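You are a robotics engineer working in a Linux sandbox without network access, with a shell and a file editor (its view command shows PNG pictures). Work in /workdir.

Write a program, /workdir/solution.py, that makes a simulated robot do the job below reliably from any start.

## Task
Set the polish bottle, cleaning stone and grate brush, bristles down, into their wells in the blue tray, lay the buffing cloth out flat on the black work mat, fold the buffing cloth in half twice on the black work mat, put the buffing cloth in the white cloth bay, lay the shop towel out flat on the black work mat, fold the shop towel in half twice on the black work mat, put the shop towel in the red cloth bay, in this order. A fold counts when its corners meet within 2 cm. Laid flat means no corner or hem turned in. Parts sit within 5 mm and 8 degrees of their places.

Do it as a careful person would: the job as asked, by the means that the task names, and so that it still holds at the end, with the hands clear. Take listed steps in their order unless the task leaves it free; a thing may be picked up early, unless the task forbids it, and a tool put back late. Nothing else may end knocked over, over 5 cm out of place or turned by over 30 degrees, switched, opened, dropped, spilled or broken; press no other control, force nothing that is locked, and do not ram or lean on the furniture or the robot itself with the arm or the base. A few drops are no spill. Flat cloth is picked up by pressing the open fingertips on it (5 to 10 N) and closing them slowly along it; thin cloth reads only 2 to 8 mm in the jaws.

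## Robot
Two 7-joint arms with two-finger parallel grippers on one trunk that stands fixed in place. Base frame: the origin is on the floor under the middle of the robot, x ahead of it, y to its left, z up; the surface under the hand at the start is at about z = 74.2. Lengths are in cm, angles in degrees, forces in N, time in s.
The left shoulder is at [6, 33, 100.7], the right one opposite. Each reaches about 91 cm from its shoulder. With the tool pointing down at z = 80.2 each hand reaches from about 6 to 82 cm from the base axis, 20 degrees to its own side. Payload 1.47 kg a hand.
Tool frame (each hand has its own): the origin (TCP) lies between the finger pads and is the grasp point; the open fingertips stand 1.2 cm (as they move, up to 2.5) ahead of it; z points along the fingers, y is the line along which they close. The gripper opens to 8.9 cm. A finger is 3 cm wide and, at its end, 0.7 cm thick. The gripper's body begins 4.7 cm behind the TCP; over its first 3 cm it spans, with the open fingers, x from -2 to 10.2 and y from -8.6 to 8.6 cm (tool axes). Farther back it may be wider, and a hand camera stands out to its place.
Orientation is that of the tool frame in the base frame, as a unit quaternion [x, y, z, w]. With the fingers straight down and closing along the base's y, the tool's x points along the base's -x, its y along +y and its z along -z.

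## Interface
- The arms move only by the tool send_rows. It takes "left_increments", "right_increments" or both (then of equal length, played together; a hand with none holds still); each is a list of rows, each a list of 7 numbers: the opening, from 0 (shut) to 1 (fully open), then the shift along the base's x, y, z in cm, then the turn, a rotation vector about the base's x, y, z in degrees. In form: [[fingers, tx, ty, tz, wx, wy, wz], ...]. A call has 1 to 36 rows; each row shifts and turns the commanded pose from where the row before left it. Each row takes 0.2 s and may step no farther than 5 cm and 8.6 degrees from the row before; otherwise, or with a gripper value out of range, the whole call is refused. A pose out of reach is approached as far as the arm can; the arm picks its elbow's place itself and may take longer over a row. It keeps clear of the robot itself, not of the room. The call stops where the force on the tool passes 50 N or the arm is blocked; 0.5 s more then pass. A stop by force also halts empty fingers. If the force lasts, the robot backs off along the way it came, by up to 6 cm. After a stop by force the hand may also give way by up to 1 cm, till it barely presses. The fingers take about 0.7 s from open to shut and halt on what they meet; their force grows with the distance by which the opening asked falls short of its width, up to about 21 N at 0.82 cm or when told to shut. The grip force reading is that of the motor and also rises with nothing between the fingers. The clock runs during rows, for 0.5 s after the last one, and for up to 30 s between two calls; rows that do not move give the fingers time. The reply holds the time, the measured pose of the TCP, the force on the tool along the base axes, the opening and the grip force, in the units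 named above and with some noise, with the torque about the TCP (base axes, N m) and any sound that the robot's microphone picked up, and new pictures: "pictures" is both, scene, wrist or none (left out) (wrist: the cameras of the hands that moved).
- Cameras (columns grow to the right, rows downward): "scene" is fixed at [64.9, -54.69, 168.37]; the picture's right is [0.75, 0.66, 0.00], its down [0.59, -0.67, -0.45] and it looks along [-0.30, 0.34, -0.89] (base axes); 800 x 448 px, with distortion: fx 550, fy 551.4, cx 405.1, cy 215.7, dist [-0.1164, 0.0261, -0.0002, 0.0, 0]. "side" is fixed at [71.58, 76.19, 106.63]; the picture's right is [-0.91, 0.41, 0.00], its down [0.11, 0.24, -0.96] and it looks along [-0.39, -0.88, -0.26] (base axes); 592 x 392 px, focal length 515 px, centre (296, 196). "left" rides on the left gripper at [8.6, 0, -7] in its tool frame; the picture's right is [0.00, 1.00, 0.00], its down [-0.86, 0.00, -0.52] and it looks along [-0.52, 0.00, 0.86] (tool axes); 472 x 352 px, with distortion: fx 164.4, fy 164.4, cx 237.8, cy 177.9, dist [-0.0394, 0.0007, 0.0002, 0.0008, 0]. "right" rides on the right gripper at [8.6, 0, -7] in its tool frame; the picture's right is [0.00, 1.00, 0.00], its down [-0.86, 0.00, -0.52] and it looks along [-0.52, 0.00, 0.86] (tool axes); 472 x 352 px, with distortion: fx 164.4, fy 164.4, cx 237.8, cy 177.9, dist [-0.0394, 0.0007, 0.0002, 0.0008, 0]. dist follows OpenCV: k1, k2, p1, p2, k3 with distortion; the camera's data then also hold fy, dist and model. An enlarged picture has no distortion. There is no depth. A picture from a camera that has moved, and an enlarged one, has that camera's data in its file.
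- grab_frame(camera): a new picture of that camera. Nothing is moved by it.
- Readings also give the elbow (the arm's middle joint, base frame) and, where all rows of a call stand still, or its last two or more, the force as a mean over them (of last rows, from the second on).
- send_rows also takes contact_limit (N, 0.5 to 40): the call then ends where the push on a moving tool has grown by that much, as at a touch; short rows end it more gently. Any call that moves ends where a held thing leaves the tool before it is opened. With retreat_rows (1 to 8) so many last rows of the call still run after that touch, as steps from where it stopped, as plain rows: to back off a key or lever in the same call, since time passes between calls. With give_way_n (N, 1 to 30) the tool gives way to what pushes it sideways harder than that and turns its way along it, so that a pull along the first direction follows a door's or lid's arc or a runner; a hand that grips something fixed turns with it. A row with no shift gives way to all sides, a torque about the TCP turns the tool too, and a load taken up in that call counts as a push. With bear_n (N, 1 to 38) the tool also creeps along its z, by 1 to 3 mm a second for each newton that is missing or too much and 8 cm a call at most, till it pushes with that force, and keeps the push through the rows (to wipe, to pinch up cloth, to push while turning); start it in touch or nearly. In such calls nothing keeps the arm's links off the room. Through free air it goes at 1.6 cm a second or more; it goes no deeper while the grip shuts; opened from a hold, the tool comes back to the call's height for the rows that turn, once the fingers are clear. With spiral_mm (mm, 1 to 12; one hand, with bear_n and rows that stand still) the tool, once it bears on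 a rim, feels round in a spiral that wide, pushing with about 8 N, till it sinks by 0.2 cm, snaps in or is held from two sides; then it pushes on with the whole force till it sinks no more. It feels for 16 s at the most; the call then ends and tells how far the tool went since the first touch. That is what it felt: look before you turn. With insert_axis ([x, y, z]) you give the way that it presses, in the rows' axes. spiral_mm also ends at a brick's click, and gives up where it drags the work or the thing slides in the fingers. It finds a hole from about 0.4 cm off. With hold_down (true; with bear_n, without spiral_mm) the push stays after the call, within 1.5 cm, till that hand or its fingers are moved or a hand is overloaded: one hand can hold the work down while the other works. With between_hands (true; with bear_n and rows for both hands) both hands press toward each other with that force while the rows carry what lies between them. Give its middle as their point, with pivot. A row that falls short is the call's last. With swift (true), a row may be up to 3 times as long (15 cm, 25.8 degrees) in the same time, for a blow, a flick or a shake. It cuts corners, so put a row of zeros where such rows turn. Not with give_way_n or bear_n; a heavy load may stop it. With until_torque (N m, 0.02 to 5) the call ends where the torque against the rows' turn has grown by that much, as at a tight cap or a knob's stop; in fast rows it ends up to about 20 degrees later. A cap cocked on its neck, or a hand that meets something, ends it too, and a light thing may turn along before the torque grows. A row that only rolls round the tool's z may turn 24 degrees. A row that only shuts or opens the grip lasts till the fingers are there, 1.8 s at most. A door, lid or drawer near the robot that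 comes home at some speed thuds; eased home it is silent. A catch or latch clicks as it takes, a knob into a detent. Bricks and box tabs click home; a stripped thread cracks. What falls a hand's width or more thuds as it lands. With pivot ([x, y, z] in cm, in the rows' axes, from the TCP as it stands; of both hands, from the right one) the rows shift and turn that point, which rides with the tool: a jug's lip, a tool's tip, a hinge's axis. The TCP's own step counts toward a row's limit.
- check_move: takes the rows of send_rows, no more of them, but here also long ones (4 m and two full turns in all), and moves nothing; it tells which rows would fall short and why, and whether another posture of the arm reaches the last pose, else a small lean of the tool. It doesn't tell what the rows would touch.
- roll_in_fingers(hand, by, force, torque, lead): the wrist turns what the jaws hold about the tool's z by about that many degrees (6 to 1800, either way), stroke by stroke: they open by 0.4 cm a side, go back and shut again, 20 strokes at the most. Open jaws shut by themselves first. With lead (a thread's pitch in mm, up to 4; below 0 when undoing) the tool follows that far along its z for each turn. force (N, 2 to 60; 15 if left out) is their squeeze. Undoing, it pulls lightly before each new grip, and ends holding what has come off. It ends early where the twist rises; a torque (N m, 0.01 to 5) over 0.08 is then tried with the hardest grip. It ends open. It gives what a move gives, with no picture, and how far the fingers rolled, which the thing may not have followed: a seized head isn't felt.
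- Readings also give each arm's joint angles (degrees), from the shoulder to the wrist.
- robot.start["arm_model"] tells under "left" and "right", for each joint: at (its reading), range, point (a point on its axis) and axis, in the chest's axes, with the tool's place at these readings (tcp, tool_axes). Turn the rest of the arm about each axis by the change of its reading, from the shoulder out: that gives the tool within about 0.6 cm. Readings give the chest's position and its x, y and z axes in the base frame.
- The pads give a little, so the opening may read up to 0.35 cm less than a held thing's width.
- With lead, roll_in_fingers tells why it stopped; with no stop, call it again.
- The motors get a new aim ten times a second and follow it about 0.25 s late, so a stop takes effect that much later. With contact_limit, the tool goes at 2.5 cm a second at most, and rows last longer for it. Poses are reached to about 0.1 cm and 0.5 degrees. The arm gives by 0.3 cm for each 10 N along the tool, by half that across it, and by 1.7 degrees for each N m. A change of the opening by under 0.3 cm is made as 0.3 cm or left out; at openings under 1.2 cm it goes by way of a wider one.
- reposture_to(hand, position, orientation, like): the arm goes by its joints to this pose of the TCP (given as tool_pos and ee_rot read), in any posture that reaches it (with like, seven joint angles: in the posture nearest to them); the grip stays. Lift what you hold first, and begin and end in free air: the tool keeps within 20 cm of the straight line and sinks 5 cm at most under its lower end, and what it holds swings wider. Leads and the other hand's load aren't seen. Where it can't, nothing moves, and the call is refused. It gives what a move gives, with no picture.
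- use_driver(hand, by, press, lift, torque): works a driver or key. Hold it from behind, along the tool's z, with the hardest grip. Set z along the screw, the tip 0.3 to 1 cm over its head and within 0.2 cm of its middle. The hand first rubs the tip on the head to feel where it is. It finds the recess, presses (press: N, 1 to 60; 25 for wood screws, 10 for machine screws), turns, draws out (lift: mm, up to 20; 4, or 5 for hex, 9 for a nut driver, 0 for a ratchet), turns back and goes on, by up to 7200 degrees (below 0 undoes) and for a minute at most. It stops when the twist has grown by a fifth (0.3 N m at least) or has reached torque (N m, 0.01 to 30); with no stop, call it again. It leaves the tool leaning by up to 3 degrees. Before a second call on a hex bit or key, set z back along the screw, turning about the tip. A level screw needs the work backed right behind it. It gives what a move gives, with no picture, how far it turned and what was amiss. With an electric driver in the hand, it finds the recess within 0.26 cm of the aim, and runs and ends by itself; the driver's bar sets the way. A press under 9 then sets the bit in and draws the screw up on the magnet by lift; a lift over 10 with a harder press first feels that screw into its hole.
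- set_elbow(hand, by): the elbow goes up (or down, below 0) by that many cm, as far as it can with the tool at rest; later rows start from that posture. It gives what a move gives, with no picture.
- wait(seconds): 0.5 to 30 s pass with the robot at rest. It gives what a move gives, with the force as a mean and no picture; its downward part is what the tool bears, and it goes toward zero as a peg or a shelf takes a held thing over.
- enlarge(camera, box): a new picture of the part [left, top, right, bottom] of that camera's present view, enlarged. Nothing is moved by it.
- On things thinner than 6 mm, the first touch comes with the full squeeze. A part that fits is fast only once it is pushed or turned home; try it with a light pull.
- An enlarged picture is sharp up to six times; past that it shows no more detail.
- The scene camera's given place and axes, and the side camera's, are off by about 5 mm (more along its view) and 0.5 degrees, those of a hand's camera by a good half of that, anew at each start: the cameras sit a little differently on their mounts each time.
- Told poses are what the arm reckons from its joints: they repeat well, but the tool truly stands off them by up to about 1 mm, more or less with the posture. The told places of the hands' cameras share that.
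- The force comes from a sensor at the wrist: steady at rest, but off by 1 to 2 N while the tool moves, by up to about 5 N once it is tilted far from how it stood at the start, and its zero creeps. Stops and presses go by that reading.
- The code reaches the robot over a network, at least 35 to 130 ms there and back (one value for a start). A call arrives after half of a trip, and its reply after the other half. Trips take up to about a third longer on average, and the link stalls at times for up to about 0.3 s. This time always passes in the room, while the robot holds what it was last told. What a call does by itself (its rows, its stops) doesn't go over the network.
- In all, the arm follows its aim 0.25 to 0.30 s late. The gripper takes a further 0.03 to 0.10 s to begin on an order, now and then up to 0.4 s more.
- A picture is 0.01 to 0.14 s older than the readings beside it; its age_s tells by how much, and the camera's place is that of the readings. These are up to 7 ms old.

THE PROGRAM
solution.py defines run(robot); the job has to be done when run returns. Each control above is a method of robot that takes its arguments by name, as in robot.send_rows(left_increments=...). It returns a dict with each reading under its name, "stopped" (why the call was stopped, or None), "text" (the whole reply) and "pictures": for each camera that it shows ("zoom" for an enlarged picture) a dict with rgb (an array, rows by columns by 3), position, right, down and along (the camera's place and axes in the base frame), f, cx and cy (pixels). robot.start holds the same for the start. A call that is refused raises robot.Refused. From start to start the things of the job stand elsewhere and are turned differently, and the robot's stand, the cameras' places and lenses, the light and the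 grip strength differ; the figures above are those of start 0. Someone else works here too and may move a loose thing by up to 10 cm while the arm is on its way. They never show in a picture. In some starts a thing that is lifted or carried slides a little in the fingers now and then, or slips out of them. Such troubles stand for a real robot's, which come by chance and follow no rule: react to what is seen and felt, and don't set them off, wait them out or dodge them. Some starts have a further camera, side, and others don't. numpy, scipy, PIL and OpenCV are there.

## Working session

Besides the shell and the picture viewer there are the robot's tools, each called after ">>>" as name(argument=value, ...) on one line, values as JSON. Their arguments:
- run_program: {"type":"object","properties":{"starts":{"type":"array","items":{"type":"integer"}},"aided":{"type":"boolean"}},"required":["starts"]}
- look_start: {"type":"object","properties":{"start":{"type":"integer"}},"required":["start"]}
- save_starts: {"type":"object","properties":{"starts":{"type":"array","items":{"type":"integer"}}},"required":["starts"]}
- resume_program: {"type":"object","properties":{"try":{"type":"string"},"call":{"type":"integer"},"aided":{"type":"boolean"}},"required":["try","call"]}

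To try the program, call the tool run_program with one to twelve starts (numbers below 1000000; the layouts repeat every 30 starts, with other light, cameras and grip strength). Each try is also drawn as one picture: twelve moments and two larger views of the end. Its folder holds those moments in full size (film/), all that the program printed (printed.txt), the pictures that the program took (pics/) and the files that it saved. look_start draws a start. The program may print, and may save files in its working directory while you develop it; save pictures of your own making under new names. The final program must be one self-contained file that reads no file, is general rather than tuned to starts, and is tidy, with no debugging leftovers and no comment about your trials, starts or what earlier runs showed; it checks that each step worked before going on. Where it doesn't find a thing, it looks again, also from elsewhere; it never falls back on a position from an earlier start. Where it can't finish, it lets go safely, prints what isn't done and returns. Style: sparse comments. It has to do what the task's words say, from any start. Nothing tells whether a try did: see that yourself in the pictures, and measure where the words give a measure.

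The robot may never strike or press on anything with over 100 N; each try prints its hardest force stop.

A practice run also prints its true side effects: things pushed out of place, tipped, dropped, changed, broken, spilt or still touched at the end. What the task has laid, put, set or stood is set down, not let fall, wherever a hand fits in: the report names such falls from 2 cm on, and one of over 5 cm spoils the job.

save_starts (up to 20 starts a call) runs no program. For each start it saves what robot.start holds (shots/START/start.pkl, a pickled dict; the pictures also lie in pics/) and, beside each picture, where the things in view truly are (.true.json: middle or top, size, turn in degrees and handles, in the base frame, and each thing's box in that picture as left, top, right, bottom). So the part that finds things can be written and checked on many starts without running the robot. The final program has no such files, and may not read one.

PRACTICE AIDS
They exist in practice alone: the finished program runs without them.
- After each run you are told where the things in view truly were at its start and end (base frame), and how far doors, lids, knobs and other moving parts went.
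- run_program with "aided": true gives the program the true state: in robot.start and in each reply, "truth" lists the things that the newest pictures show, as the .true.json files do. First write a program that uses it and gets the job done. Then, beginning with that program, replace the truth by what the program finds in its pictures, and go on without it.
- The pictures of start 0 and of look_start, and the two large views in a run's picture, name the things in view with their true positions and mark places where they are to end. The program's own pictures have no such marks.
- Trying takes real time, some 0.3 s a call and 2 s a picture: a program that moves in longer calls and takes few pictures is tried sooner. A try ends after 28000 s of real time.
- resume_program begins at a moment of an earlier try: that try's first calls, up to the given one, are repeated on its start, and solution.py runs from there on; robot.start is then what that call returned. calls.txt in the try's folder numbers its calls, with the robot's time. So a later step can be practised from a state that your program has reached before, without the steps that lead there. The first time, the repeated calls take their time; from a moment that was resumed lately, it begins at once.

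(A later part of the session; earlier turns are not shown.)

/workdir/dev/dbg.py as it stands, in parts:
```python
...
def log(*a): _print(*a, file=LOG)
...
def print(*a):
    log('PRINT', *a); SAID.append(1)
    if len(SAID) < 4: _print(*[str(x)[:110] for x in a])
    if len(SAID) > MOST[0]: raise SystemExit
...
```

>>> run_program(starts=[0,2,3,4,6,8,9,12,14,17,18,25], aided=true)

```text
start 0: the program ran to its end; ended at 607 s after 346 calls; force stops 1, the hardest at 50 N; side effects: none; picture: runs/104_start0/film.png
truly, at the start (base frame, cm): polish bottle middle [46.0, -0.5, 80.1], turned 168.0 degrees; cleaning stone middle [33.0, -6.5, 76.3], turned -17.0 degrees; grate brush middle [51.1, -21.3, 76.1], turned -60.0 degrees; buffing cloth middle [29.9, 26.3, 74.5], its own corners [[19.6, 39.8, 74.1], [20.8, 13.5, 74.1], [39.4, 12.4, 74.1], [40.0, 38.9, 74.1]], 64% lying open; black work mat top [40.6, -11.1, 74.2], turned -90.0 degrees; white cloth bay top [31.6, -45.3, 74.3], turned -90.0 degrees; shop towel middle [59.6, 26.7, 74.9], its own corners [[54.1, 40.9, 74.1], [45.8, 15.9, 74.2], [67.5, 12.9, 74.1], [72.2, 38.2, 74.1]], 61% lying open; red cloth bay top [49.6, -45.3, 74.3], turned -90.0 degrees; care kit tray middle [40.6, -42.1, 75.5], turned -90.0 degrees
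truly, at the end (base frame, cm): polish bottle middle [27.7, -32.6, 80.3], turned 168.0 degrees; cleaning stone middle [36.5, -32.6, 76.5], turned -90.0 degrees; grate brush middle [50.1, -32.6, 76.3], turned -90.0 degrees; buffing cloth middle [31.5, -45.9, 74.9], its own corners [[24.1, -40.2, 74.5], [27.8, -40.7, 74.4], [26.5, -37.8, 74.5], [24.9, -39.6, 74.5]], 28% lying open; black work mat top [40.6, -11.1, 74.2], turned -90.0 degrees; white cloth bay top [31.6, -45.3, 74.3], turned -90.0 degrees; shop towel middle [49.8, -45.2, 75.0], its own corners [[56.6, -38.6, 74.5], [54.5, -37.7, 75.1], [56.1, -37.8, 74.7], [55.6, -37.9, 74.6]], 26% lying open; red cloth bay top [49.6, -45.3, 74.3], turned -90.0 degrees; care kit tray middle [40.6, -42.1, 75.5], turned -90.0 degrees; polish carton middle [80.2, 34.1, 80.5], turned -88.0 degrees; gas valve middle [46.2, 76.1, 77.1], turned -90.0 degrees
shop towel: stopped in row 1 (right hand): the force on the tool passed its limit at 50 N (the readings are fr

start 2: the program ran to its end; ended at 676 s after 393 calls; force stops 0; side effects: none; picture: runs/104_start2/film.png
truly, at the start (base frame, cm): polish bottle middle [43.4, 13.4, 80.1], turned 151.0 degrees; cleaning stone middle [55.3, 2.2, 76.3], turned -63.0 degrees; grate brush middle [44.3, -4.5, 76.1], turned -144.0 degrees; buffing cloth middle [35.1, 41.8, 74.6], its own corners [[25.0, 55.5, 74.1], [25.4, 29.5, 74.1], [44.5, 28.0, 74.1], [45.3, 54.0, 74.1]], 62% lying open; black work mat top [45.6, 3.9, 74.2], turned -90.0 degrees; white cloth bay top [36.6, -30.3, 74.3], turned -90.0 degrees; shop towel middle [65.0, 41.6, 74.8], its own corners [[55.4, 53.5, 74.1], [55.0, 27.3, 74.2], [76.9, 30.8, 74.1], [73.5, 56.4, 74.1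]], 61% lying open; red cloth bay top [54.6, -30.3, 74.3], turned -90.0 degrees; care kit tray middle [45.6, -27.1, 75.5], turned -90.0 degrees
truly, at the end (base frame, cm): polish bottle middle [32.7, -17.6, 80.3], turned 156.0 degrees; cleaning stone middle [41.6, -17.5, 76.5], turned -90.0 degrees; grate brush middle [55.0, -17.5, 76.3], turned -90.0 degrees; buffing cloth middle [36.6, -30.7, 74.8], its own corners [[30.0, -24.2, 75.9], [32.9, -26.6, 74.4], [29.7, -24.5, 74.5], [30.2, -24.2, 74.4]], 28% lying open; black work mat top [45.6, 3.9, 74.2], turned -90.0 degrees; white cloth bay top [36.6, -30.3, 74.3], turned -90.0 degrees; shop towel middle [55.7, -30.0, 75.0], its own corners [[60.4, -21.7, 74.6], [58.0, -21.7, 75.3], [61.1, -23.1, 74.8], [60.6, -21.9, 75.5]], 27% lying open; red cloth bay top [54.6, -30.3, 74.3], turned -90.0 degrees; care kit tray middle [45.6, -27.1, 75.5], turned -90.0 degrees
grate brush: stopped in row 5 (right hand): the held thing left the tool; the commanded pose is now the measur

start 3: the program ran to its end; ended at 702 s after 400 calls; force stops 0; side effects: none; picture: runs/104_start3/film.png
truly, at the start (base frame, cm): polish bottle middle [64.3, -3.0, 80.1], turned 178.0 degrees; cleaning stone middle [56.7, 7.2, 76.3], turned 52.0 degrees; grate brush middle [49.4, -6.0, 76.1], turned 103.0 degrees; buffing cloth middle [47.0, 32.6, 74.6], its own corners [[36.5, 46.2, 74.1], [38.3, 19.6, 74.1], [56.9, 19.1, 74.1], [56.5, 45.3, 74.1]], 62% lying open; black work mat top [55.6, -1.1, 74.2], turned -90.0 degrees; white cloth bay top [46.6, -35.3, 74.3], turned -90.0 degrees; shop towel middle [73.2, 37.6, 74.8], its own corners [[62.5, 48.4, 74.1], [64.8, 22.3, 74.1], [86.0, 28.1, 74.1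], [80.1, 53.2, 74.1]], 61% lying open; red cloth bay top [64.6, -35.3, 74.3], turned -90.0 degrees; care kit tray middle [55.6, -32.1, 75.5], turned -90.0 degrees
truly, at the end (base frame, cm): polish bottle middle [42.9, -22.4, 80.3], turned 178.0 degrees; cleaning stone middle [51.5, -22.5, 76.5], turned 90.0 degrees; grate brush middle [65.1, -22.5, 76.3], turned 90.0 degrees; buffing cloth middle [46.6, -35.4, 74.8], its own corners [[38.6, -29.9, 74.8], [41.6, -29.1, 74.5], [40.0, -29.1, 74.7], [39.7, -28.6, 74.8]], 27% lying open; black work mat top [55.6, -1.1, 74.2], turned -90.0 degrees; white cloth bay top [46.6, -35.3, 74.3], turned -90.0 degrees; shop towel middle [64.8, -35.1, 74.9], its own corners [[71.5, -28.4, 74.5], [68.7, -26.9, 75.1], [69.6, -26.9, 74.5], [71.5, -28.4, 75.1]], 27% lying open; red cloth bay top [64.6, -35.3, 74.3], turned -90.0 degrees; care kit tray middle [55.6, -32.1, 75.5], turned -90.0 degrees

start 4: the program ran to its end; ended at 696 s after 379 calls; force stops 0; side effects: none; picture: runs/104_start4/film.png
truly, at the start (base frame, cm): polish bottle middle [56.8, -22.2, 80.1], turned -102.0 degrees; cleaning stone middle [62.2, -15.7, 76.3], turned 70.0 degrees; grate brush middle [44.0, -12.4, 76.1], turned -144.0 degrees; buffing cloth middle [40.4, 25.0, 74.6], its own corners [[29.4, 38.0, 74.1], [31.9, 11.9, 74.1], [50.7, 11.8, 74.1], [49.8, 37.8, 74.1]], 62% lying open; black work mat top [50.6, -11.1, 74.2], turned -90.0 degrees; white cloth bay top [41.6, -45.3, 74.3], turned -90.0 degrees; shop towel middle [66.2, 22.2, 74.8], its own corners [[58.3, 35.3, 74.1], [54.2, 9.5, 74.2], [76.5, 10.0, 74.1], [76.7, 35.6, 74.1]], 61% lying open; red cloth bay top [59.6, -45.3, 74.3], turned -90.0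 degrees; care kit tray middle [50.6, -42.1, 75.5], turned -90.0 degrees
truly, at the end (base frame, cm): polish bottle middle [37.8, -32.5, 80.3], turned -103.0 degrees; cleaning stone middle [46.6, -32.6, 76.5], turned 89.0 degrees; grate brush middle [60.1, -32.6, 76.3], turned -90.0 degrees; buffing cloth middle [41.0, -45.0, 74.9], its own corners [[35.6, -37.2, 75.1], [36.7, -38.6, 74.5], [34.5, -38.5, 74.5], [35.1, -37.0, 74.5]], 27% lying open; black work mat top [50.6, -11.1, 74.2], turned -90.0 degrees; white cloth bay top [41.6, -45.3, 74.3], turned -90.0 degrees; shop towel middle [59.7, -45.6, 75.3], its own corners [[67.1, -40.2, 74.5], [63.5, -38.2, 75.2], [64.5, -38.1, 74.5], [67.1, -41.0, 75.2]], 25% lying open; red cloth bay top [59.6, -45.3, 74.3], turned -90.0 degrees; care kit tray middle [50.6, -42.1, 75.5], turned -90.0 degrees

start 6: the program ran to its end; ended at 438 s after 289 calls; force stops 0; side effects: none; picture: runs/104_start6/film.png
truly, at the start (base frame, cm): polish bottle middle [50.9, -1.6, 80.1], turned -151.0 degrees; cleaning stone middle [47.1, -19.4, 76.3], turned -10.0 degrees; grate brush middle [39.1, -3.9, 76.1], turned 59.0 degrees; buffing cloth middle [29.2, 23.2, 74.6], its own corners [[18.3, 36.4, 74.1], [20.6, 10.1, 74.1], [39.4, 9.9, 74.1], [38.6, 36.0, 74.1]], 63% lying open; black work mat top [40.6, -11.1, 74.2], turned -90.0 degrees; white cloth bay top [31.6, -45.3, 74.3], turned -90.0 degrees; shop towel middle [55.6, 21.7, 74.9], its own corners [[47.1, 34.4, 74.1], [44.2, 8.4, 74.1], [66.5, 10.0, 74.1], [65.4, 35.6, 74.1]], 61% lying open; red cloth bay top [49.6, -45.3, 74.3], turned -90.0 degrees; care kit tray middle [40.6, -42.1, 75.5], turned -90.0 degrees
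truly, at the end (base frame, cm): polish bottle middle [22.0, -18.8, 76.0], turned 131.0 degrees; cleaning stone middle [47.1, -19.4, 76.3], turned -10.0 degrees; grate brush middle [39.1, -3.9, 76.1], turned 59.0 degrees; buffing cloth middle [29.2, 23.2, 74.6], its own corners [[18.3, 36.4, 74.1], [20.6, 10.1, 74.1], [39.4, 9.9, 74.1], [38.6, 36.0, 74.1]], 63% lying open; black work mat top [40.6, -11.1, 74.2], turned -90.0 degrees; white cloth bay top [31.6, -45.3, 74.3], turned -90.0 degrees; shop towel middle [55.6, 21.7, 74.9], its own corners [[47.1, 34.4, 74.1], [44.2, 8.4, 74.1], [66.5, 10.0, 74.1], [65.4, 35.6, 74.1]], 61% lying open; red cloth bay top [49.6, -45.3, 74.3], turned -90.0 degrees; care kit tray middle [40.6, -42.1, 75.5], turned -90.0 degrees; polish carton middle [80.2, 34.1, 80.5], turned -88.0 degrees; gas valve middle [46.2, 76.1, 77.1], turned -90.0 degrees
polish bottle: stopped in row 16 (right hand): the held thing left the tool; the commanded pose is now the mea
polish bottle: the polish bottle is not to be found
polish bottle: the polish bottle is not to be found

start 8: the program ran to its end; ended at 656 s after 367 calls; force stops 0; side effects: none; picture: runs/104_start8/film.png
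truly, at the start (base frame, cm): polish bottle middle [54.2, -4.1, 80.1], turned 105.0 degrees; cleaning stone middle [52.4, -17.3, 76.3], turned -41.0 degrees; grate brush middle [35.8, -12.0, 76.1], turned 14.0 degrees; buffing cloth middle [37.0, 22.6, 74.6], its own corners [[26.5, 36.2, 74.1], [28.3, 9.6, 74.1], [46.9, 9.1, 74.1], [46.5, 35.3, 74.1]], 62% lying open; black work mat top [45.6, -11.1, 74.2], turned -90.0 degrees; white cloth bay top [36.6, -45.3, 74.3], turned -90.0 degrees; shop towel middle [62.3, 23.3, 74.9], its own corners [[54.3, 36.2, 74.1], [50.6, 10.3, 74.2], [72.7, 11.2, 74.1], [72.6, 36.9, 74.1]], 61% lying open; red cloth bay top [54.6, -45.3, 74.3], turned -90.0 degrees; care kit tray middle [45.6, -42.1, 75.5], turned -90.0 degrees
truly, at the end (base frame, cm): polish bottle middle [32.8, -32.7, 80.3], turned 105.0 degrees; cleaning stone middle [41.5, -32.6, 76.5], turned -90.0 degrees; grate brush middle [55.0, -32.5, 76.3], turned 90.0 degrees; buffing cloth middle [36.3, -46.1, 74.9], its own corners [[28.9, -40.4, 74.5], [31.8, -39.7, 74.5], [30.5, -38.7, 74.5], [30.4, -38.4, 74.6]], 27% lying open; black work mat top [45.6, -11.1, 74.2], turned -90.0 degrees; white cloth bay top [36.6, -45.3, 74.3], turned -90.0 degrees; shop towel middle [55.7, -45.1, 75.4], its own corners [[61.8, -40.1, 74.5], [59.3, -37.9, 75.0], [63.3, -40.1, 74.8], [60.4, -38.1, 75.0]], 25% lying open; red cloth bay top [54.6, -45.3, 74.3], turned -90.0 degrees; care kit tray middle [45.6, -42.1, 75.5], turned -90.0 degrees; gas valve middle [44.0, 76.1, 77.1], turned -90.0 degrees; gas valve middle [51.2, 76.1, 77.1], turned -90.0 degrees

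start 9: the program ran to its end; ended at 684 s after 383 calls; force stops 0; side effects: none; picture: runs/104_start9/film.png
truly, at the start (base frame, cm): polish bottle middle [46.0, 8.9, 80.1], turned 34.0 degrees; cleaning stone middle [59.8, 9.8, 76.3], turned 100.0 degrees; grate brush middle [42.6, -1.7, 76.1], turned 109.0 degrees; buffing cloth middle [35.0, 39.1, 74.6], its own corners [[24.5, 52.5, 74.1], [26.0, 26.3, 74.1], [44.7, 25.4, 74.1], [44.8, 51.5, 74.1]], 62% lying open; black work mat top [45.6, 3.9, 74.2], turned -90.0 degrees; white cloth bay top [36.6, -30.3, 74.3], turned -90.0 degrees; shop towel middle [61.6, 38.3, 74.8], its own corners [[51.3, 49.6, 74.1], [52.5, 23.3, 74.2], [74.0, 28.2, 74.1], [69.1, 53.6, 74.1]], 60% lying open; red cloth bay top [54.6, -30.3, 74.3], turned -90.0 degrees; care kit tray middle [45.6, -27.1, 75.5], turned -90.0 degrees
truly, at the end (base frame, cm): polish bottle middle [32.9, -17.5, 80.3], turned 34.0 degrees; cleaning stone middle [41.6, -17.5, 76.5], turned 90.0 degrees; grate brush middle [55.0, -17.5, 76.3], turned 90.0 degrees; buffing cloth middle [36.2, -30.6, 74.9], its own corners [[28.7, -23.8, 74.5], [32.3, -25.0, 74.5], [30.2, -24.5, 74.7], [30.3, -23.0, 74.5]], 28% lying open; black work mat top [45.6, 3.9, 74.2], turned -90.0 degrees; white cloth bay top [36.5, -30.3, 74.3], turned -90.0 degrees; shop towel middle [55.6, -29.9, 75.2], its own corners [[61.5, -22.8, 74.5], [58.5, -21.6, 75.1], [61.6, -23.7, 75.6], [61.1, -22.1, 75.2]], 26% lying open; red cloth bay top [54.5, -30.3, 74.3], turned -90.0 degrees; care kit tray middle [45.6, -27.1, 75.5], turned -90.0 degrees

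start 12: the program ran to its end; ended at 613 s after 356 calls; force stops 0; side effects: none; picture: runs/104_start12/film.png
truly, at the start (base frame, cm): polish bottle middle [45.2, -6.3, 80.1], turned -30.0 degrees; cleaning stone middle [57.0, -1.9, 76.3], turned -51.0 degrees; grate brush middle [59.2, 6.2, 76.1], turned 80.0 degrees; buffing cloth middle [39.5, 36.3, 74.6], its own corners [[28.9, 49.6, 74.1], [30.6, 23.6, 74.1], [49.4, 22.7, 74.1], [49.2, 48.9, 74.1]], 62% lying open; black work mat top [50.6, -1.1, 74.2], turned -90.0 degrees; white cloth bay top [41.6, -35.3, 74.3], turned -90.0 degrees; shop towel middle [65.6, 35.2, 74.8], its own corners [[55.1, 46.2, 74.1], [56.8, 20.1, 74.2], [78.2, 25.4, 74.1], [72.8, 50.6, 74.1]], 60% lying open; red cloth bay top [59.6, -35.3, 74.3], turned -90.0 degrees; care kit tray middle [50.6, -32.1, 75.5], turned -90.0 degrees
truly, at the end (base frame, cm): polish bottle middle [37.8, -22.5, 80.3], turned -30.0 degrees; cleaning stone middle [46.5, -22.6, 76.5], turned -90.0 degrees; grate brush middle [60.1, -22.5, 76.3], turned 90.0 degrees; buffing cloth middle [41.5, -36.2, 74.9], its own corners [[33.7, -31.0, 74.5], [38.7, -31.5, 74.5], [35.0, -29.8, 74.7], [34.6, -29.3, 74.7]], 27% lying open; black work mat top [50.6, -1.1, 74.2], turned -90.0 degrees; white cloth bay top [41.6, -35.3, 74.3], turned -90.0 degrees; shop towel middle [59.7, -35.2, 75.1], its own corners [[66.7, -28.6, 74.5], [64.5, -27.6, 75.0], [66.6, -29.0, 74.8], [66.6, -28.9, 74.7]], 25% lying open; red cloth bay top [59.6, -35.3, 74.3], turned -90.0 degrees; care kit tray middle [50.6, -32.1, 75.5], turned -90.0 degrees

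start 14: the program ran to its end; ended at 664 s after 374 calls; force stops 0; side effects: none; picture: runs/104_start14/film.png
truly, at the start (base frame, cm): polish bottle middle [48.1, -0.5, 80.1], turned 104.0 degrees; cleaning stone middle [65.7, -17.7, 76.3], turned -140.0 degrees; grate brush middle [50.8, -12.7, 76.1], turned -134.0 degrees; buffing cloth middle [42.0, 27.6, 74.6], its own corners [[31.5, 41.2, 74.1], [33.3, 14.6, 74.1], [51.9, 14.1, 74.1], [51.5, 40.3, 74.1]], 62% lying open; black work mat top [50.6, -6.1, 74.2], turned -90.0 degrees; white cloth bay top [41.6, -40.3, 74.3], turned -90.0 degrees; shop towel middle [67.3, 32.7, 74.9], its own corners [[59.7, 45.9, 74.1], [55.0, 20.2, 74.2], [77.2, 20.3, 74.1], [78.0, 45.9, 74.1]], 61% lying open; red cloth bay top [59.6, -40.3, 74.3], turned -90.0 degrees; care kit tray middle [50.6, -37.1, 75.5], turned -90.0 degrees
truly, at the end (base frame, cm): polish bottle middle [37.8, -27.6, 80.3], turned 104.0 degrees; cleaning stone middle [46.6, -27.6, 76.5], turned -90.0 degrees; grate brush middle [60.1, -27.6, 76.3], turned -90.0 degrees; buffing cloth middle [40.9, -40.5, 75.2], its own corners [[35.1, -33.6, 75.2], [36.3, -35.2, 74.5], [34.7, -34.3, 74.5], [34.7, -32.7, 74.5]], 26% lying open; black work mat top [50.6, -6.1, 74.2], turned -90.0 degrees; white cloth bay top [41.6, -40.3, 74.3], turned -90.0 degrees; shop towel middle [60.1, -40.2, 75.1], its own corners [[67.6, -34.4, 74.5], [63.4, -31.4, 74.5], [65.4, -32.9, 74.5], [67.7, -35.8, 75.3]], 27% lying open; red cloth bay top [59.6, -40.3, 74.3], turned -90.0 degrees; care kit tray middle [50.6, -37.1, 75.5], turned -90.0 degrees

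start 17: the program ran to its end; ended at 610 s after 337 calls; force stops 0; side effects: none; picture: runs/104_start17/film.png
truly, at the start (base frame, cm): polish bottle middle [61.4, -16.0, 80.1], turned -118.0 degrees; cleaning stone middle [68.8, -7.6, 76.3], turned -42.0 degrees; grate brush middle [46.1, -4.4, 76.1], turned -93.0 degrees; buffing cloth middle [40.2, 25.4, 74.5], its own corners [[29.2, 38.3, 74.1], [31.8, 12.2, 74.1], [50.5, 12.2, 74.1], [49.5, 38.3, 74.1]], 63% lying open; black work mat top [50.6, -11.1, 74.2], turned -90.0 degrees; white cloth bay top [41.6, -45.3, 74.3], turned -90.0 degrees; shop towel middle [65.6, 22.3, 74.8], its own corners [[57.9, 35.4, 74.1], [53.7, 9.6, 74.2], [75.7, 10.0, 74.1], [76.1, 35.7, 74.1]], 61% lying open; red cloth bay top [59.6, -45.3, 74.3], turned -90.0 degrees; care kit tray middle [50.6, -42.1, 75.5], turned -90.0 degrees
truly, at the end (base frame, cm): polish bottle middle [37.7, -32.5, 80.3], turned -118.0 degrees; cleaning stone middle [46.6, -32.5, 76.5], turned -90.0 degrees; grate brush middle [60.0, -32.5, 76.3], turned -90.0 degrees; buffing cloth middle [41.2, -45.7, 74.8], its own corners [[33.5, -40.2, 74.5], [37.4, -41.5, 74.7], [35.5, -38.9, 74.7], [35.7, -37.6, 74.5]], 28% lying open; black work mat top [50.6, -11.1, 74.2], turned -90.0 degrees; white cloth bay top [41.5, -45.3, 74.3], turned -90.0 degrees; shop towel middle [60.0, -45.8, 74.9], its own corners [[65.8, -37.5, 74.5], [64.7, -38.0, 75.0], [68.3, -41.8, 74.5], [65.8, -38.8, 74.9]], 28% lying open; red cloth bay top [59.5, -45.3, 74.3], turned -90.0 degrees; care kit tray middle [50.5, -42.1, 75.5], turned -90.0 degrees

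start 18: the program ran to its end; ended at 1119 s after 586 calls; force stops 0; side effects: none; picture: runs/104_start18/film.png
truly, at the start (base frame, cm): polish bottle middle [60.8, -11.6, 80.1], turned -29.0 degrees; cleaning stone middle [53.4, 3.0, 76.3], turned 70.0 degrees; grate brush middle [44.5, -7.0, 76.1], turned 7.0 degrees; buffing cloth middle [42.0, 32.6, 74.6], its own corners [[31.5, 46.2, 74.1], [33.3, 19.6, 74.1], [51.9, 19.1, 74.1], [51.5, 45.3, 74.1]], 62% lying open; black work mat top [50.6, -1.1, 74.2], turned -90.0 degrees; white cloth bay top [41.6, -35.3, 74.3], turned -90.0 degrees; shop towel middle [68.8, 37.0, 74.9], its own corners [[59.8, 49.4, 74.1], [57.8, 23.4, 74.2], [79.8, 25.5, 74.1], [78.1, 51.2, 74.1]], 60% lying open; red cloth bay top [59.6, -35.3, 74.3], turned -90.0 degrees; care kit tray middle [50.6, -32.1, 75.5], turned -90.0 degrees
truly, at the end (base frame, cm): polish bottle middle [38.0, -22.5, 80.3], turned -29.0 degrees; cleaning stone middle [46.6, -22.5, 76.5], turned 90.0 degrees; grate brush middle [60.1, -22.6, 76.3], turned -90.0 degrees; buffing cloth middle [40.8, -36.2, 75.0], its own corners [[33.2, -32.0, 74.6], [36.7, -30.0, 74.5], [34.8, -29.3, 74.5], [33.9, -30.9, 74.5]], 25% lying open; black work mat top [50.6, -1.1, 74.2], turned -90.0 degrees; white cloth bay top [41.6, -35.3, 74.3], turned -90.0 degrees; shop towel middle [56.7, 3.0, 74.6], its own corners [[46.2, 19.2, 74.1], [45.3, -8.7, 74.5], [58.4, -12.0, 74.8], [64.1, 13.8, 75.0]], 70% lying open; red cloth bay top [59.6, -35.3, 74.3], turned -90.0 degrees; care kit tray middle [50.6, -32.1, 75.5], turned -90.0 degrees
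shop towel: the cloth is not where it was
shop towel: the cloth is not where it was
shop towel: the cloth is not where it was

start 25: the program ran to its end; ended at 881 s after 483 calls; force stops 1, the hardest at 50 N; side effects: none; picture: runs/104_start25/film.png
truly, at the start (base frame, cm): polish bottle middle [65.7, 0.3, 80.1], turned -38.0 degrees; cleaning stone middle [46.4, -8.0, 76.3], turned -36.0 degrees; grate brush middle [61.6, -13.2, 76.1], turned -60.0 degrees; buffing cloth middle [47.0, 32.6, 74.6], its own corners [[36.5, 46.2, 74.1], [38.3, 19.6, 74.1], [56.9, 19.1, 74.1], [56.5, 45.3, 74.1]], 62% lying open; black work mat top [55.6, -1.1, 74.2], turned -90.0 degrees; white cloth bay top [46.6, -35.3, 74.3], turned -90.0 degrees; shop towel middle [72.1, 36.2, 74.9], its own corners [[63.5, 48.8, 74.1], [61.0, 22.6, 74.2], [83.1, 24.6, 74.1], [81.7, 50.3, 74.1]], 61% lying open; red cloth bay top [64.6, -35.3, 74.3], turned -90.0 degrees; care kit tray middle [55.6, -32.1, 75.5], turned -90.0 degrees
truly, at the end (base frame, cm): polish bottle middle [42.8, -22.5, 80.3], turned -38.0 degrees; cleaning stone middle [51.5, -22.6, 76.5], turned -90.0 degrees; grate brush middle [65.1, -22.6, 76.3], turned -90.0 degrees; buffing cloth middle [46.1, -36.3, 74.9], its own corners [[39.1, -29.8, 74.9], [41.5, -30.0, 74.5], [39.7, -29.8, 74.5], [39.5, -28.2, 74.5]], 29% lying open; black work mat top [55.6, -1.1, 74.2], turned -90.0 degrees; white cloth bay top [46.5, -35.3, 74.3], turned -90.0 degrees; shop towel middle [64.6, -35.4, 75.0], its own corners [[71.3, -28.4, 74.5], [68.3, -27.6, 75.2], [69.5, -27.3, 74.5], [71.9, -29.6, 75.4]], 29% lying open; red cloth bay top [64.5, -35.3, 74.3], turned -90.0 degrees; care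 kit tray middle [55.6, -32.1, 75.5], turned -90.0 degrees
shop towel: stopped in row 5 (left hand): the force on the tool passed its limit at 50 N (the readings are fro
```

```bash
cd /workdir; python3 dev/tb.py 104 yellow v,fold1,right,left,fold2,square,scooped,bay,P | cut -c1-330; echo; python3 dev/tb.py 104 green v,fold1,right,left,fold2,square,scooped,bay,P | cut -c1-330
```

```text
 0 10,2.2 1:[-0.3,0.2,1.2][0.6,-0.1,1.1] R0.38 L0.8 fol(1,-10,12|3,0,10|-2,-3)1.6 sco(1,-21,13|3,-7,10|-3,-2)2.5 bay(33,-26,-1|2,-16,0|6,-3)4.2 squ(5,-36,-1|-24,-23,0|-5,-8)3.6
 2 10,1.7 1:[-0.3,0.2,1.2][0.6,-1.3,1.0] R0.36 L0.36 fol(-4,-1,14|0,12,8|-4,-19)3.2 sco(-2,-12,15|0,4,11|-6,-20)2.6 bay(45,-25,-3|24,6,-2|12,2)5.2 squ(23,-29,-15|2,2,-14|-1,-3)4.0
 3 6,2.2 1:[-0.1,0.7,1.2][1.0,0.2,1.1] R0.36 L0.72 fol(-4,-3,13|0,4,5|-6,-2)1.4 sco(-6,-9,13|-2,2,5|-7,-2)1.7 bay(21,-22,-16|14,-7,-1|8,-5)3.4 squ(-8,-31,-3|-8,-15,-1|-13,-12)3.2
 4 10,2.7 1:[0.0,0.3,1.3][0.7,-0.1,1.2] R0.38 L0.24 fol(-3,1,14|4,8,10|-4,-3)1.6 sco(-2,-6,15|2,9,11|-6,-2)1.6 bay(22,-7,-21|20,16,-21|6,10)3.3 squ(14,-12,-6|13,11,-6|-2,5)2.3
 6 10,1.7
 8 6,2.7 1:[-0.1,0.1,1.2][0.3,-0.3,1.1] R0.36 L0.23 fol(-3,-10,12|4,4,4|-1,-6)1.8 sco(-5,-16,13|3,0,7|-1,-6)2.1 bay(18,-21,0|7,-7,0|4,-7)2.8 squ(-7,-30,0|-17,-16,0|-20,-15)3.1
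 9 10,2.2 1:[-0.3,0.2,1.2][0.8,-0.2,1.1] R0.36 L0.23 fol(4,-3,13|4,10,4|-4,-6)1.8 sco(6,-11,14|3,8,4|-4,-6)2.2 bay(29,-35,-8|25,-7,-3|12,-8)4.6 squ(11,-37,0|6,-15,2|-9,-16)3.9
12 10,1.7 1:[-2.4,1.4,1.0][0.6,1.2,1.2] 1:[-0.5,0.2,1.2][0.4,0.4,1.2] R0.35 L0.2 fol(1,-4,14|4,6,4|-3,0)1.5 sco(-1,-11,14|2,4,6|-3,1)1.8 bay(33,-39,-1|15,-3,0|3,-1)5.1 squ(5,-49,0|-12,-13,2|-17,-8)4.9
14 6,2.2 1:[-0.3,0.4,1.3][0.5,-0.1,1.2] R0.4 L0.2 fol(-5,-4,16|3,5,8|-3,-2)1.7 sco(-3,-12,14|2,6,9|-4,-1)1.9 bay(38,-8,-9|26,10,-8|9,10)4.0 squ(16,-12,-7|7,5,-7|-9,5)3.0
17 10,2.7 1:[-0.2,0.0,1.2][-0.1,-0.4,1.1] R0.32 L0.25 fol(7,-11,16|4,3,7|4,-8)2.1 sco(4,-20,16|3,-3,8|3,-7)2.6 bay(48,-26,-7|16,-8,-7|3,-9)5.5 squ(13,-39,2|-13,-20,2|-26,-21)4.3
18 10,1.7 1:[-0.4,0.4,1.2][0.4,-0.1,1.2] R0.35 L0.35 fol(3,-8,15|7,5,10|-1,-4)1.7 sco(5,-17,14|7,4,11|-2,-3)2.3 bay(4,-25,-1|-9,-8,-1|-4,-4)2.5 squ(-20,-35,-1|-27,-16,-1|-11,-7)4.0
25 6,2.7 1:[-2.5,1.9,1.0][0.8,1.3,1.0] 1:[-0.6,0.5,1.2][0.5,0.3,1.2] R0.44 L0.22 fol(-4,-5,13|6,-2,8|2,1)1.4 sco(-4,-12,14|2,0,9|1,3)2.0 bay(23,-17,0|21,0,0|4,2)2.9 squ(1,-24,-4|-1,-7,-4|-16,-5)2.5

 0 10,2.2 1:[-0.1,0.3,1.2][-0.6,-0.4,1.1] !stopped in row 1 (right hand! 1:[-0.2,0.5,1.3][-0.6,-0.4,1.1] R0.29 L0.26 fol(-1,8,7|3,12,0|6,-6)1.9 sco(-1,0,6|2,11,1|5,-4)1.6 bay(-9,-17,8|-9,-2,3|3,-9)2.1 squ(9,-21,6|8,-5,2|7,-10)2.4
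 2 10,1.7 1:[-0.4,-0.2,0.8][-0.3,-0.1,1.1] R0.24 L0.88 fol(-2,1,5|-9,18,-2|4,-1)2.4 sco(0,-13,8|-7,10,0|2,0)2.5 bay(-12,-18,5|-14,7,0|-3,2)2.6 squ(0,-24,7|-14,7,2|-2,2)3.4
 3 6,2.2 1:[0.0,0.1,1.4][0.7,0.4,1.2] R0.24 L0.28 fol(-3,0,5|-3,4,2|-5,3)0.6 sco(7,-22,8|3,-12,4|-6,4)2.9 bay(-1,-24,9|-1,-16,0|-9,2)2.8 squ(15,-28,6|15,-19,0|0,0)3.2
 4 10,2.7 1:[-0.6,0.3,0.9][0.1,-0.1,1.2] R0.24 L0.28 fol(-3,-12,8|7,-7,0|-3,-2)1.5 sco(0,-18,8|8,-12,1|-4,-1)2.0 bay(3,-34,10|10,-25,0|-14,-1)3.7 squ(20,-36,7|21,-26,0|-8,0)4.6
 6 10,1.7
 8 6,2.7 1:[-0.1,0.2,1.3][0.3,0.4,1.2] R0.23 L0.29 fol(-6,12,6|-2,8,-1|3,-4)1.8 sco(-2,-5,15|-7,13,-2|2,-4)2.5 bay(5,-20,7|-8,12,0|11,-14)3.5 squ(22,-25,5|0,15,3|20,-14)4.6
 9 10,2.2 1:[-0.7,0.1,0.1][0.4,0.0,1.1] R0.23 L0.31 fol(-8,2,6|-14,20,0|-3,-1)2.4 sco(-5,-10,6|-12,12,4|-4,0)2.3 bay(-4,-25,7|-10,1,11|5,-4)2.7 squ(12,-30,6|-9,1,11|7,-4)3.8
12 10,1.7 1:[0.0,0.1,1.3][0.5,0.4,1.2] R0.23 L0.32 fol(1,3,5|1,11,1|-5,1)1.2 sco(2,-8,7|1,7,2|-5,1)1.6 bay(-8,-17,8|-14,1,4|-11,0)2.0 squ(10,-22,5|-4,-1,3|-3,-1)2.5
14 6,2.2 1:[0.0,0.1,1.1][0.6,0.2,1.1] R0.23 L0.92 fol(-1,-5,5|-1,0,2|-7,3)1.0 sco(1,-22,9|-2,-12,4|-8,2)2.6 bay(3,-30,9|3,-19,0|-18,1)3.8 squ(30,-42,0|15,-22,0|-14,1)6.2
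17 10,2.7 1:[0.2,0.0,0.1][0.4,0.1,1.1] R0.25 L0.29 fol(-8,6,5|-9,5,0|-5,2)1.1 sco(-2,-6,11|-12,7,-1|-6,2)2.0 bay(-23,-6,5|-46,25,0|-15,0)5.2 squ(-5,-11,5|-43,25,0|-13,0)5.3
18 10,1.7 !the cloth is not where it wa! !the cloth is not where it wa! !the cloth is not where it wa! !PRINT {cloth.name} is not fo!
25 6,2.7 1:[-0.6,0.5,1.2][0.3,0.2,1.1] R0.3 L0.33 fol(-6,-9,7|2,1,2|-3,3)1.4 !stopped in row 5 (left hand)! fol(-1,-15,8|-1,-1,2|-10,12)2.9 sco(-2,-17,8|0,-4,2|-10,11)2.9 bay(-10,-26,10|-2,-15,0|-17,6)3.3 squ(8,-30,7|11,-18,0|-12,6)4.1
```

```bash
cd /workdir; cat > dev/ch.py <<'E'
"""ch.py tint runs: corner offsets (hem, open) in mm through the carry"""
import sys, glob, re, ast, numpy as np
A = []
for run in sys.argv[2].split(','):
  for d in sorted(glob.glob(f'/workdir/runs/{run}_*'), key=lambda d: int(d.split('start')[1])):
    L = open(d + '/log.txt').read().split('\n'); R = {}
    for i, l in enumerate(L):
        w = l.split()
        if l.startswith('RESULT') and len(w) > 7 and w[1] == sys.argv[1] and w[2] in ('fold2', 'scooped', 'over', 'bay', 'square'):
            rel = np.array(ast.literal_eval(w[7])); s = 1 if w[1] == 'green' else -1; c0 = np.array(ast.literal_eval(w[5]))
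            k = w[2] if w[2] != 'square' else 'square' if 'bay' in R else 'fold2'
            R[k] = np.c_[-rel[:, 0], rel[:, 1]] if k in ('fold2', 'scooped') else np.c_[rel[:, 1], -rel[:, 2]] if k == 'over' else np.c_[rel[:, 1], s * rel[:, 0]]
            if k == 'over': R['x'] = rel[:, 0] * s
    if 'bay' in R:
        f = lambda k: ' '.join(f'{int(round(a * 10)):3d},{int(round(b * 10)):<3d}' for a, b in R[k])
        print(run, d.split('start')[1].rjust(2), *[f'| {k[:3]} {f(k)}' for k in ('fold2', 'scooped', 'over', 'bay')], (R['x'] * 10).astype(int)); A.append([R[k] for k in ('fold2', 'scooped', 'over', 'bay')])
A = np.array(A) * 10; print('mean  ', *[m.round().astype(int).tolist() for m in np.median(A, 0)]); print('sd    ', *[m.round().astype(int).tolist() for m in A.std(0)])
E
python3 dev/ch.py yellow 104; python3 dev/ch.py green 104; python3 dev/ch.py yellow 098
```

```text
104  0 | fol   1,-10   3,0    -2,-3  | sco   1,-21   3,-7   -3,-2  | ove   2,-36   6,-21  -6,-7  | bay -33,-26  -2,-16  -6,-3  [-23 -17  -9]
104  2 | fol  -4,-1    0,12   -4,-19 | sco  -2,-12   0,4    -6,-20 | ove -26,-11 -23,7   -27,-6  | bay -45,-25 -24,6   -12,2   [-14 -11  -3]
104  3 | fol  -4,-3    0,4    -6,-2  | sco  -6,-9   -2,2    -7,-2  | ove  -3,-29  -8,-10 -13,-4  | bay -21,-22 -14,-7   -8,-5  [-25 -18  -8]
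104  4 | fol  -3,1     4,8    -4,-3  | sco  -2,-6    2,9    -6,-2  | ove -28,-10 -22,10  -13,8   | bay -22,-7  -20,16   -6,10  [-37 -30 -16]
104  8 | fol  -3,-10   4,4    -1,-6  | sco  -5,-16   3,0    -1,-6  | ove  -9,-29   0,-13  -4,-9  | bay -18,-21  -7,-7   -4,-7  [-24 -14 -11]
104  9 | fol   4,-3    4,10   -4,-6  | sco   6,-11   3,8    -4,-6  | ove  -7,-30 -11,-9   -4,-8  | bay -29,-35 -25,-7  -12,-8  [-32 -19 -11]
104 12 | fol   1,-4    4,6    -3,0   | sco  -1,-11   2,4    -3,1   | ove  -3,-25 -10,-6   -5,-2  | bay -33,-39 -15,-3   -3,-1  [-22 -15 -10]
104 14 | fol  -5,-4    3,5    -3,-2  | sco  -3,-12   2,6    -4,-1  | ove -30,-15 -27,8   -20,10  | bay -38,-8  -26,10   -9,10  [-27 -16  -8]
104 17 | fol   7,-11   4,3     4,-8  | sco   4,-20   3,-3    3,-7  | ove -12,-28  -9,-12  -1,-13 | bay -48,-26 -16,-8   -3,-9  [-29 -15 -14]
104 18 | fol   3,-8    7,5    -1,-4  | sco   5,-17   7,4    -2,-3  | ove   9,-29  14,-9    4,-4  | bay  -4,-25   9,-8    4,-4  [-28 -20 -16]
104 25 | fol  -4,-5    6,-2    2,1   | sco  -4,-12   2,0     1,3   | ove -18,-24 -14,-7   -8,1   | bay -23,-17 -21,0    -4,2   [-24 -13  -6]
mean   [[-3, -4], [4, 5], [-3, -3]] [[-2, -12], [2, 4], [-3, -2]] [[-9, -28], [-10, -9], [-6, -4]] [[-29, -25], [-16, -7], [-6, -3]]
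sd     [[4, 4], [2, 4], [3, 5]] [[4, 4], [2, 5], [3, 6]] [[12, 8], [12, 9], [8, 7]] [[12, 9], [10, 9], [4, 6]]
104  0 | fol  -1,8     3,12    6,-6  | sco  -1,0     2,11    5,-4  | ove  -6,-22  -7,-6    8,-11 | bay  -9,-17  -9,-2    3,-9  [31 14 19]
104  2 | fol  -2,1    -9,18    4,-1  | sco   0,-13  -7,10    2,0   | ove  -4,-22 -10,3     6,1   | bay -12,-18 -14,7    -3,2   [31 34 15]
104  3 | fol  -3,0    -3,4    -5,3   | sco   7,-22   3,-12  -6,4   | ove  11,-31   3,-21  -5,1   | bay  -1,-24  -1,-16  -9,2   [32 18 18]
104  4 | fol  -3,-12   7,-7   -3,-2  | sco   0,-18   8,-12  -4,-1  | ove  -7,-37   2,-27 -21,0   | bay   3,-34  10,-25 -14,-1  [13  3  7]
104  8 | fol  -6,12   -2,8     3,-4  | sco  -2,-5   -7,13    2,-4  | ove   3,-23  -2,9    11,-14 | bay   5,-20  -8,12   11,-14 [25 24 11]
104  9 | fol  -8,2   -14,20   -3,-1  | sco  -5,-10 -12,12   -4,0   | ove -11,-24 -15,2     1,-3  | bay  -4,-25 -10,1     5,-4  [21 15 13]
104 12 | fol   1,3     1,11   -5,1   | sco   2,-8    1,7    -5,1   | ove  -1,-23 -11,-3  -10,0   | bay  -8,-17 -14,1   -11,0   [31 22 20]
104 14 | fol  -1,-5   -1,0    -7,3   | sco   1,-22  -2,-12  -8,2   | ove  -3,-31  -3,-20 -22,2   | bay   3,-30   3,-19 -18,1   [21  9 19]
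104 17 | fol  -8,6    -9,5    -5,2   | sco  -2,-6  -12,7    -6,2   | ove -24,-10 -36,20  -28,2   | bay -23,-6  -46,25  -15,0   [25  7 22]
104 25 | fol  -1,-15  -1,-1  -10,12  | sco  -2,-17   0,-4  -10,11  | ove  -7,-31   0,-20 -16,4   | bay -10,-26  -2,-15 -17,6   [25 13 22]
mean   [[-2, 2], [-2, 6], [-4, 0]] [[0, -12], [-1, 7], [-4, 0]] [[-5, -24], [-5, -4], [-8, 0]] [[-6, -22], [-8, 0], [-10, 0]]
sd     [[3, 8], [6, 8], [5, 5]] [[3, 7], [6, 10], [5, 4]] [[9, 7], [11, 15], [13, 6]] [[8, 7], [14, 15], [10, 6]]
098  2 | fol  -5,-8    0,-2   -3,-4  | sco  -4,-13   0,-3   -2,-3  | ove   9,-28  15,-13  18,-4  | bay  14,-23  19,-11  18,-3  [19 16  2]
098  5 | fol   3,-9    7,3     3,-6  | sco   5,-11   7,4     3,-6  | ove  19,-25  17,-7   10,-8  | bay  27,-19  25,-3    6,-7  [24 15 11]
098  6 | fol  -1,-16   2,6     5,-8  | sco  -1,-22   2,0     5,-7  | ove  16,-31  14,-9   11,-9  | bay  20,-29  20,-7   11,-8  [28 21 15]
098  7 | fol  -4,-13   4,3    -5,-2  | sco  -2,-15   3,2    -6,1   | ove  18,-30  14,-8   12,-2  | bay  20,-25  17,-5    6,-3  [30 25 12]
098 11 | fol   1,-6    2,6     1,-6  | sco   2,-13   2,1     0,-5  | ove   4,-31   5,-11   8,-8  | bay   9,-25  11,-10   7,-6  [38 17  9]
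098 12 | fol  -5,-4   -2,4    -2,-6  | sco  -4,-10  -4,6    -3,-5  | ove  45,-7   45,13   28,12  | bay  38,-6   39,12   23,10  [18 13  5]
098 15 | fol  -4,1     0,8    -6,-2  | sco  -5,-8   -3,2    -7,-2  | ove   3,-19   8,-2    4,-1  | bay  20,-22  27,-4   17,-2  [53 47 31]
098 16 | fol  43,-1   22,-2    9,3   | sco  55,2    45,-11  21,-1  | ove -32,-164 -30,-145  -1,-151 | bay -36,-152 -47,-142 -17,-139 [19 -3 17]
098 17 | fol  -2,-7    6,1    -5,-2  | sco  -2,-12   5,1    -5,-1  | ove  25,-15  24,5    25,9   | bay  27,-15  28,4    21,5   [19 14  3]
098 18 | fol  -2,-6    5,2    -1,-3  | sco  -2,-6    3,5    -2,-2  | ove  37,2    36,21   35,19  | bay  42,3    38,18   31,16  [13  7 -1]
098 20 | fol  -2,-2    6,3    -4,-2  | sco  -1,-11   5,4    -4,-1  | ove  22,-29  17,-9    8,-6  | bay  16,-24  14,-5    5,-3  [28 24 16]
098 21 | fol   1,-5    6,6     1,-5  | sco   6,-9    7,6     0,-1  | ove  21,-20  13,-5    6,-7  | bay  26,-12  19,1     9,-4  [46 43 21]
mean   [[-2, -6], [4, 3], [-2, -4]] [[-2, -11], [3, 2], [-2, -2]] [[18, -26], [14, -8], [10, -5]] [[20, -22], [20, -4], [10, -3]]
sd     [[13, 5], [6, 3], [4, 3]] [[16, 5], [12, 5], [7, 2]] [[18, 41], [17, 41], [10, 42]] [[19, 38], [21, 40], [12, 39]]
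```

```bash
cd /workdir; ls -lt --time-style=+%H:%M dev/*.py | awk '{print $6, $5, $7}' | sed 's#dev/##' | tr '\n' ';' | cut -c1-2600; echo; ls -dlt --time-style=+%H:%M runs/* | awk '{split($7,a,"[/_]"); n[a[2]]++; t[a[2]]=$6; s[a[2]]=a[3]} END {for (k in n) print k, t[k], n[k], s[k]}' | sort | awk '{printf "%s %s x%s %s; ", $1, $2, $3, substr($4,6)}' | cut -c1-2600
```

```text
20:56 1407 ch.py;20:09 2607 mock.py;20:08 2575 r8.py;20:08 5004 p5_103.py;20:08 29459 p6_103.py;20:07 1138 sp.py;20:06 1267 by.py;20:06 1444 ol.py;20:02 1320 cm.py;19:49 2101 a3.py;18:57 28579 p6_101.py;18:47 1385 a2.py;18:30 284 a1.py;18:30 951 states.py;18:30 28775 p6_099.py;18:28 365 thing.py;17:26 26803 p6_098.py;17:23 690 c0.py;17:21 1253 le2.py;17:21 876 le.py;17:20 1226 cu2.py;17:15 1318 cu.py;17:14 1600 wv2.py;17:08 1681 tb.py;16:40 2442 r7.py;16:40 3825 p5_097.py;16:40 23669 p6_097.py;16:37 2433 wv.py;16:36 1504 cr.py;16:28 1782 cl.py;16:01 2479 r6.py;16:01 23563 p6_096.py;15:29 1989 r5.py;15:29 16480 p6_092.py;15:25 863 rf.py;15:18 2293 z4.py;15:10 2070 z3.py;14:45 1724 r4.py;14:40 438 z2.py;14:31 460 z1.py;14:22 447 y9.py;14:22 7110 dbg.py;14:19 1427 y8.py;14:14 2342 y7.py;14:08 1416 y6.py;14:04 2372 y5.py;14:00 1455 y4.py;13:54 1549 y3.py;13:45 1682 y2.py;13:42 1616 y1.py;13:10 439 x4.py;13:10 1104 r3.py;12:42 1059 tw.py;12:23 13469 p6_hang.py;11:51 1231 x7.py;11:46 1106 x9.py;11:39 1042 x8.py;11:24 936 x6.py;11:19 1100 x5.py;11:13 13348 p6_old.py;11:05 824 x3.py;11:02 1008 x2.py;10:54 365 x1.py;10:38 1761 sv.py;10:25 740 r1.py;10:25 805 t7.py;10:01 474 t6.py;09:52 500 ey.py;09:38 965 r2.py;09:35 1691 pv.py;09:23 803 t5.py;09:22 989 t4.py;09:22 1466 vt.py;09:22 2487 t3.py;09:21 1358 t2.py;09:17 734 pk.py;09:14 2700 e29.py;09:07 530 e28.py;09:04 1541 e27.py;09:03 939 ov.py;08:58 400 e26.py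;08:52 1083 e24.py;08:45 1784 e25.py;08:35 1631 e22.py;08:32 23334 lib1.py;08:27 681 e23.py;08:17 542 e18.py;08:11 388 e20.py;08:05 1167 e21.py;08:00 105 e15.py;07:58 1186 e19.py;07:52 410 e17.py;07:49 583 e16.py;07:39 1476 e14.py;07:32 1426 e13.py;07:30 1063 e12.py;07:27 847 e11.py;07:20 1693 e10.py;07:14 1112 e9.py;07:11 1000 e8.py;07:07 634 e7.py;07:00 504 e6.py;06:57 1344 e5.py;06:50 801 e4.py;06:45 481 e3.py;06:42 74 e2.py;06:40 537 t1.py;06:40 1101 geo.py;06:40 722 mt.py;06:39 1412 e1.py;06:39 3399 lib0.py;06:38 963 summ2.py;06:37 400 mont.py;06:37 570 summ.py;

003 06:40 x1 0; 004 06:44 x1 8; 005 06:47 x1 0; 006 06:50 x1 0; 007 06:53 x1 8; 008 06:55 x1 8; 009 07:00 x1 8; 010 07:02 x1 8; 011 07:06 x1 8; 012 07:09 x1 8; 013 07:13 x1 8; 014 07:16 x1 8; 015 07:22 x1 8; 016 07:29 x1 8; 017 07:31 x1 8; 018 07:34 x1 8; 019 07:39 x1 8; 020 07:41 x1 8; 021 07:47 x1 8; 022 07:49 x1 8; 023 07:50 x1 8; 024 07:55 x1 8; 025 07:57 x1 8; 026 07:59 x1 8; 027 08:02 x1 8; 028 08:04 x1 8; 029 08:10 x1 8; 030 08:12 x1 8; 031 08:15 x1 8; 032 08:19 x1 8; 033 08:22 x1 8; 034 08:23 x1 8; 035 08:27 x1 8; 036 08:29 x1 8; 037 08:30 x1 8; 038 08:31 x1 8; 039 08:32 x1 8; 040 08:34 x1 8; 041 08:38 x1 8; 042 08:44 x1 8; 043 08:51 x1 8; 044 08:57 x1 8; 045 09:02 x1 8; 046 09:06 x1 8; 047 09:10 x1 8; 048 09:16 x12 11; 049 09:31 x4 23; 050 09:42 x3 2; 051 09:56 x10 39; 052 10:04 x5 6; 053 10:21 x2 3; 054 10:28 x6 3; 055 10:46 x3 9; 056 10:52 x1 0; 057 10:56 x1 0; 058 11:02 x1 0; 059 11:04 x1 0; 060 11:07 x1 0; 061 11:10 x1 0; 062 11:15 x1 0; 063 11:22 x1 0; 064 11:27 x1 0; 065 11:30 x1 0; 066 11:37 x1 0; 067 11:41 x1 0; 068 11:46 x1 0; 069 11:49 x1 0; 070 11:57 x1 0; 071 12:03 x1 0; 072 12:09 x1 0; 073 12:18 x1 0; 074 12:30 x1 0; 075 12:39 x1 0; 076 13:02 x4 0; 077 13:25 x1 28; 078 13:34 x1 0; 079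 13:44 x1 0; 080 13:52 x1 0; 081 14:00 x1 0; 082 14:03 x1 0; 083 14:07 x1 0; 084 14:11 x1 0; 085 14:17 x1 0; 086 14:21 x1 28; 087 14:24 x1 28; 088 14:30 x1 0; 089 14:34 x1 28; 090 14:38 x1 0; 091 14:44 x1 0; 092 14:52 x8 4; 093 15:13 x1 28; 094 15:15 x1 0; 095 15:20 x1 0; 096 15:41 x10 1; 097 16:14 x12 4; 098 16:58 x12 16; 099 17:50 x12 0; 100 18:43 x1 18; 101 18:50 x1 18; 102 19:11 x12 20; 103 19:55 x1 18; 104 20:19 x12 6; 
```

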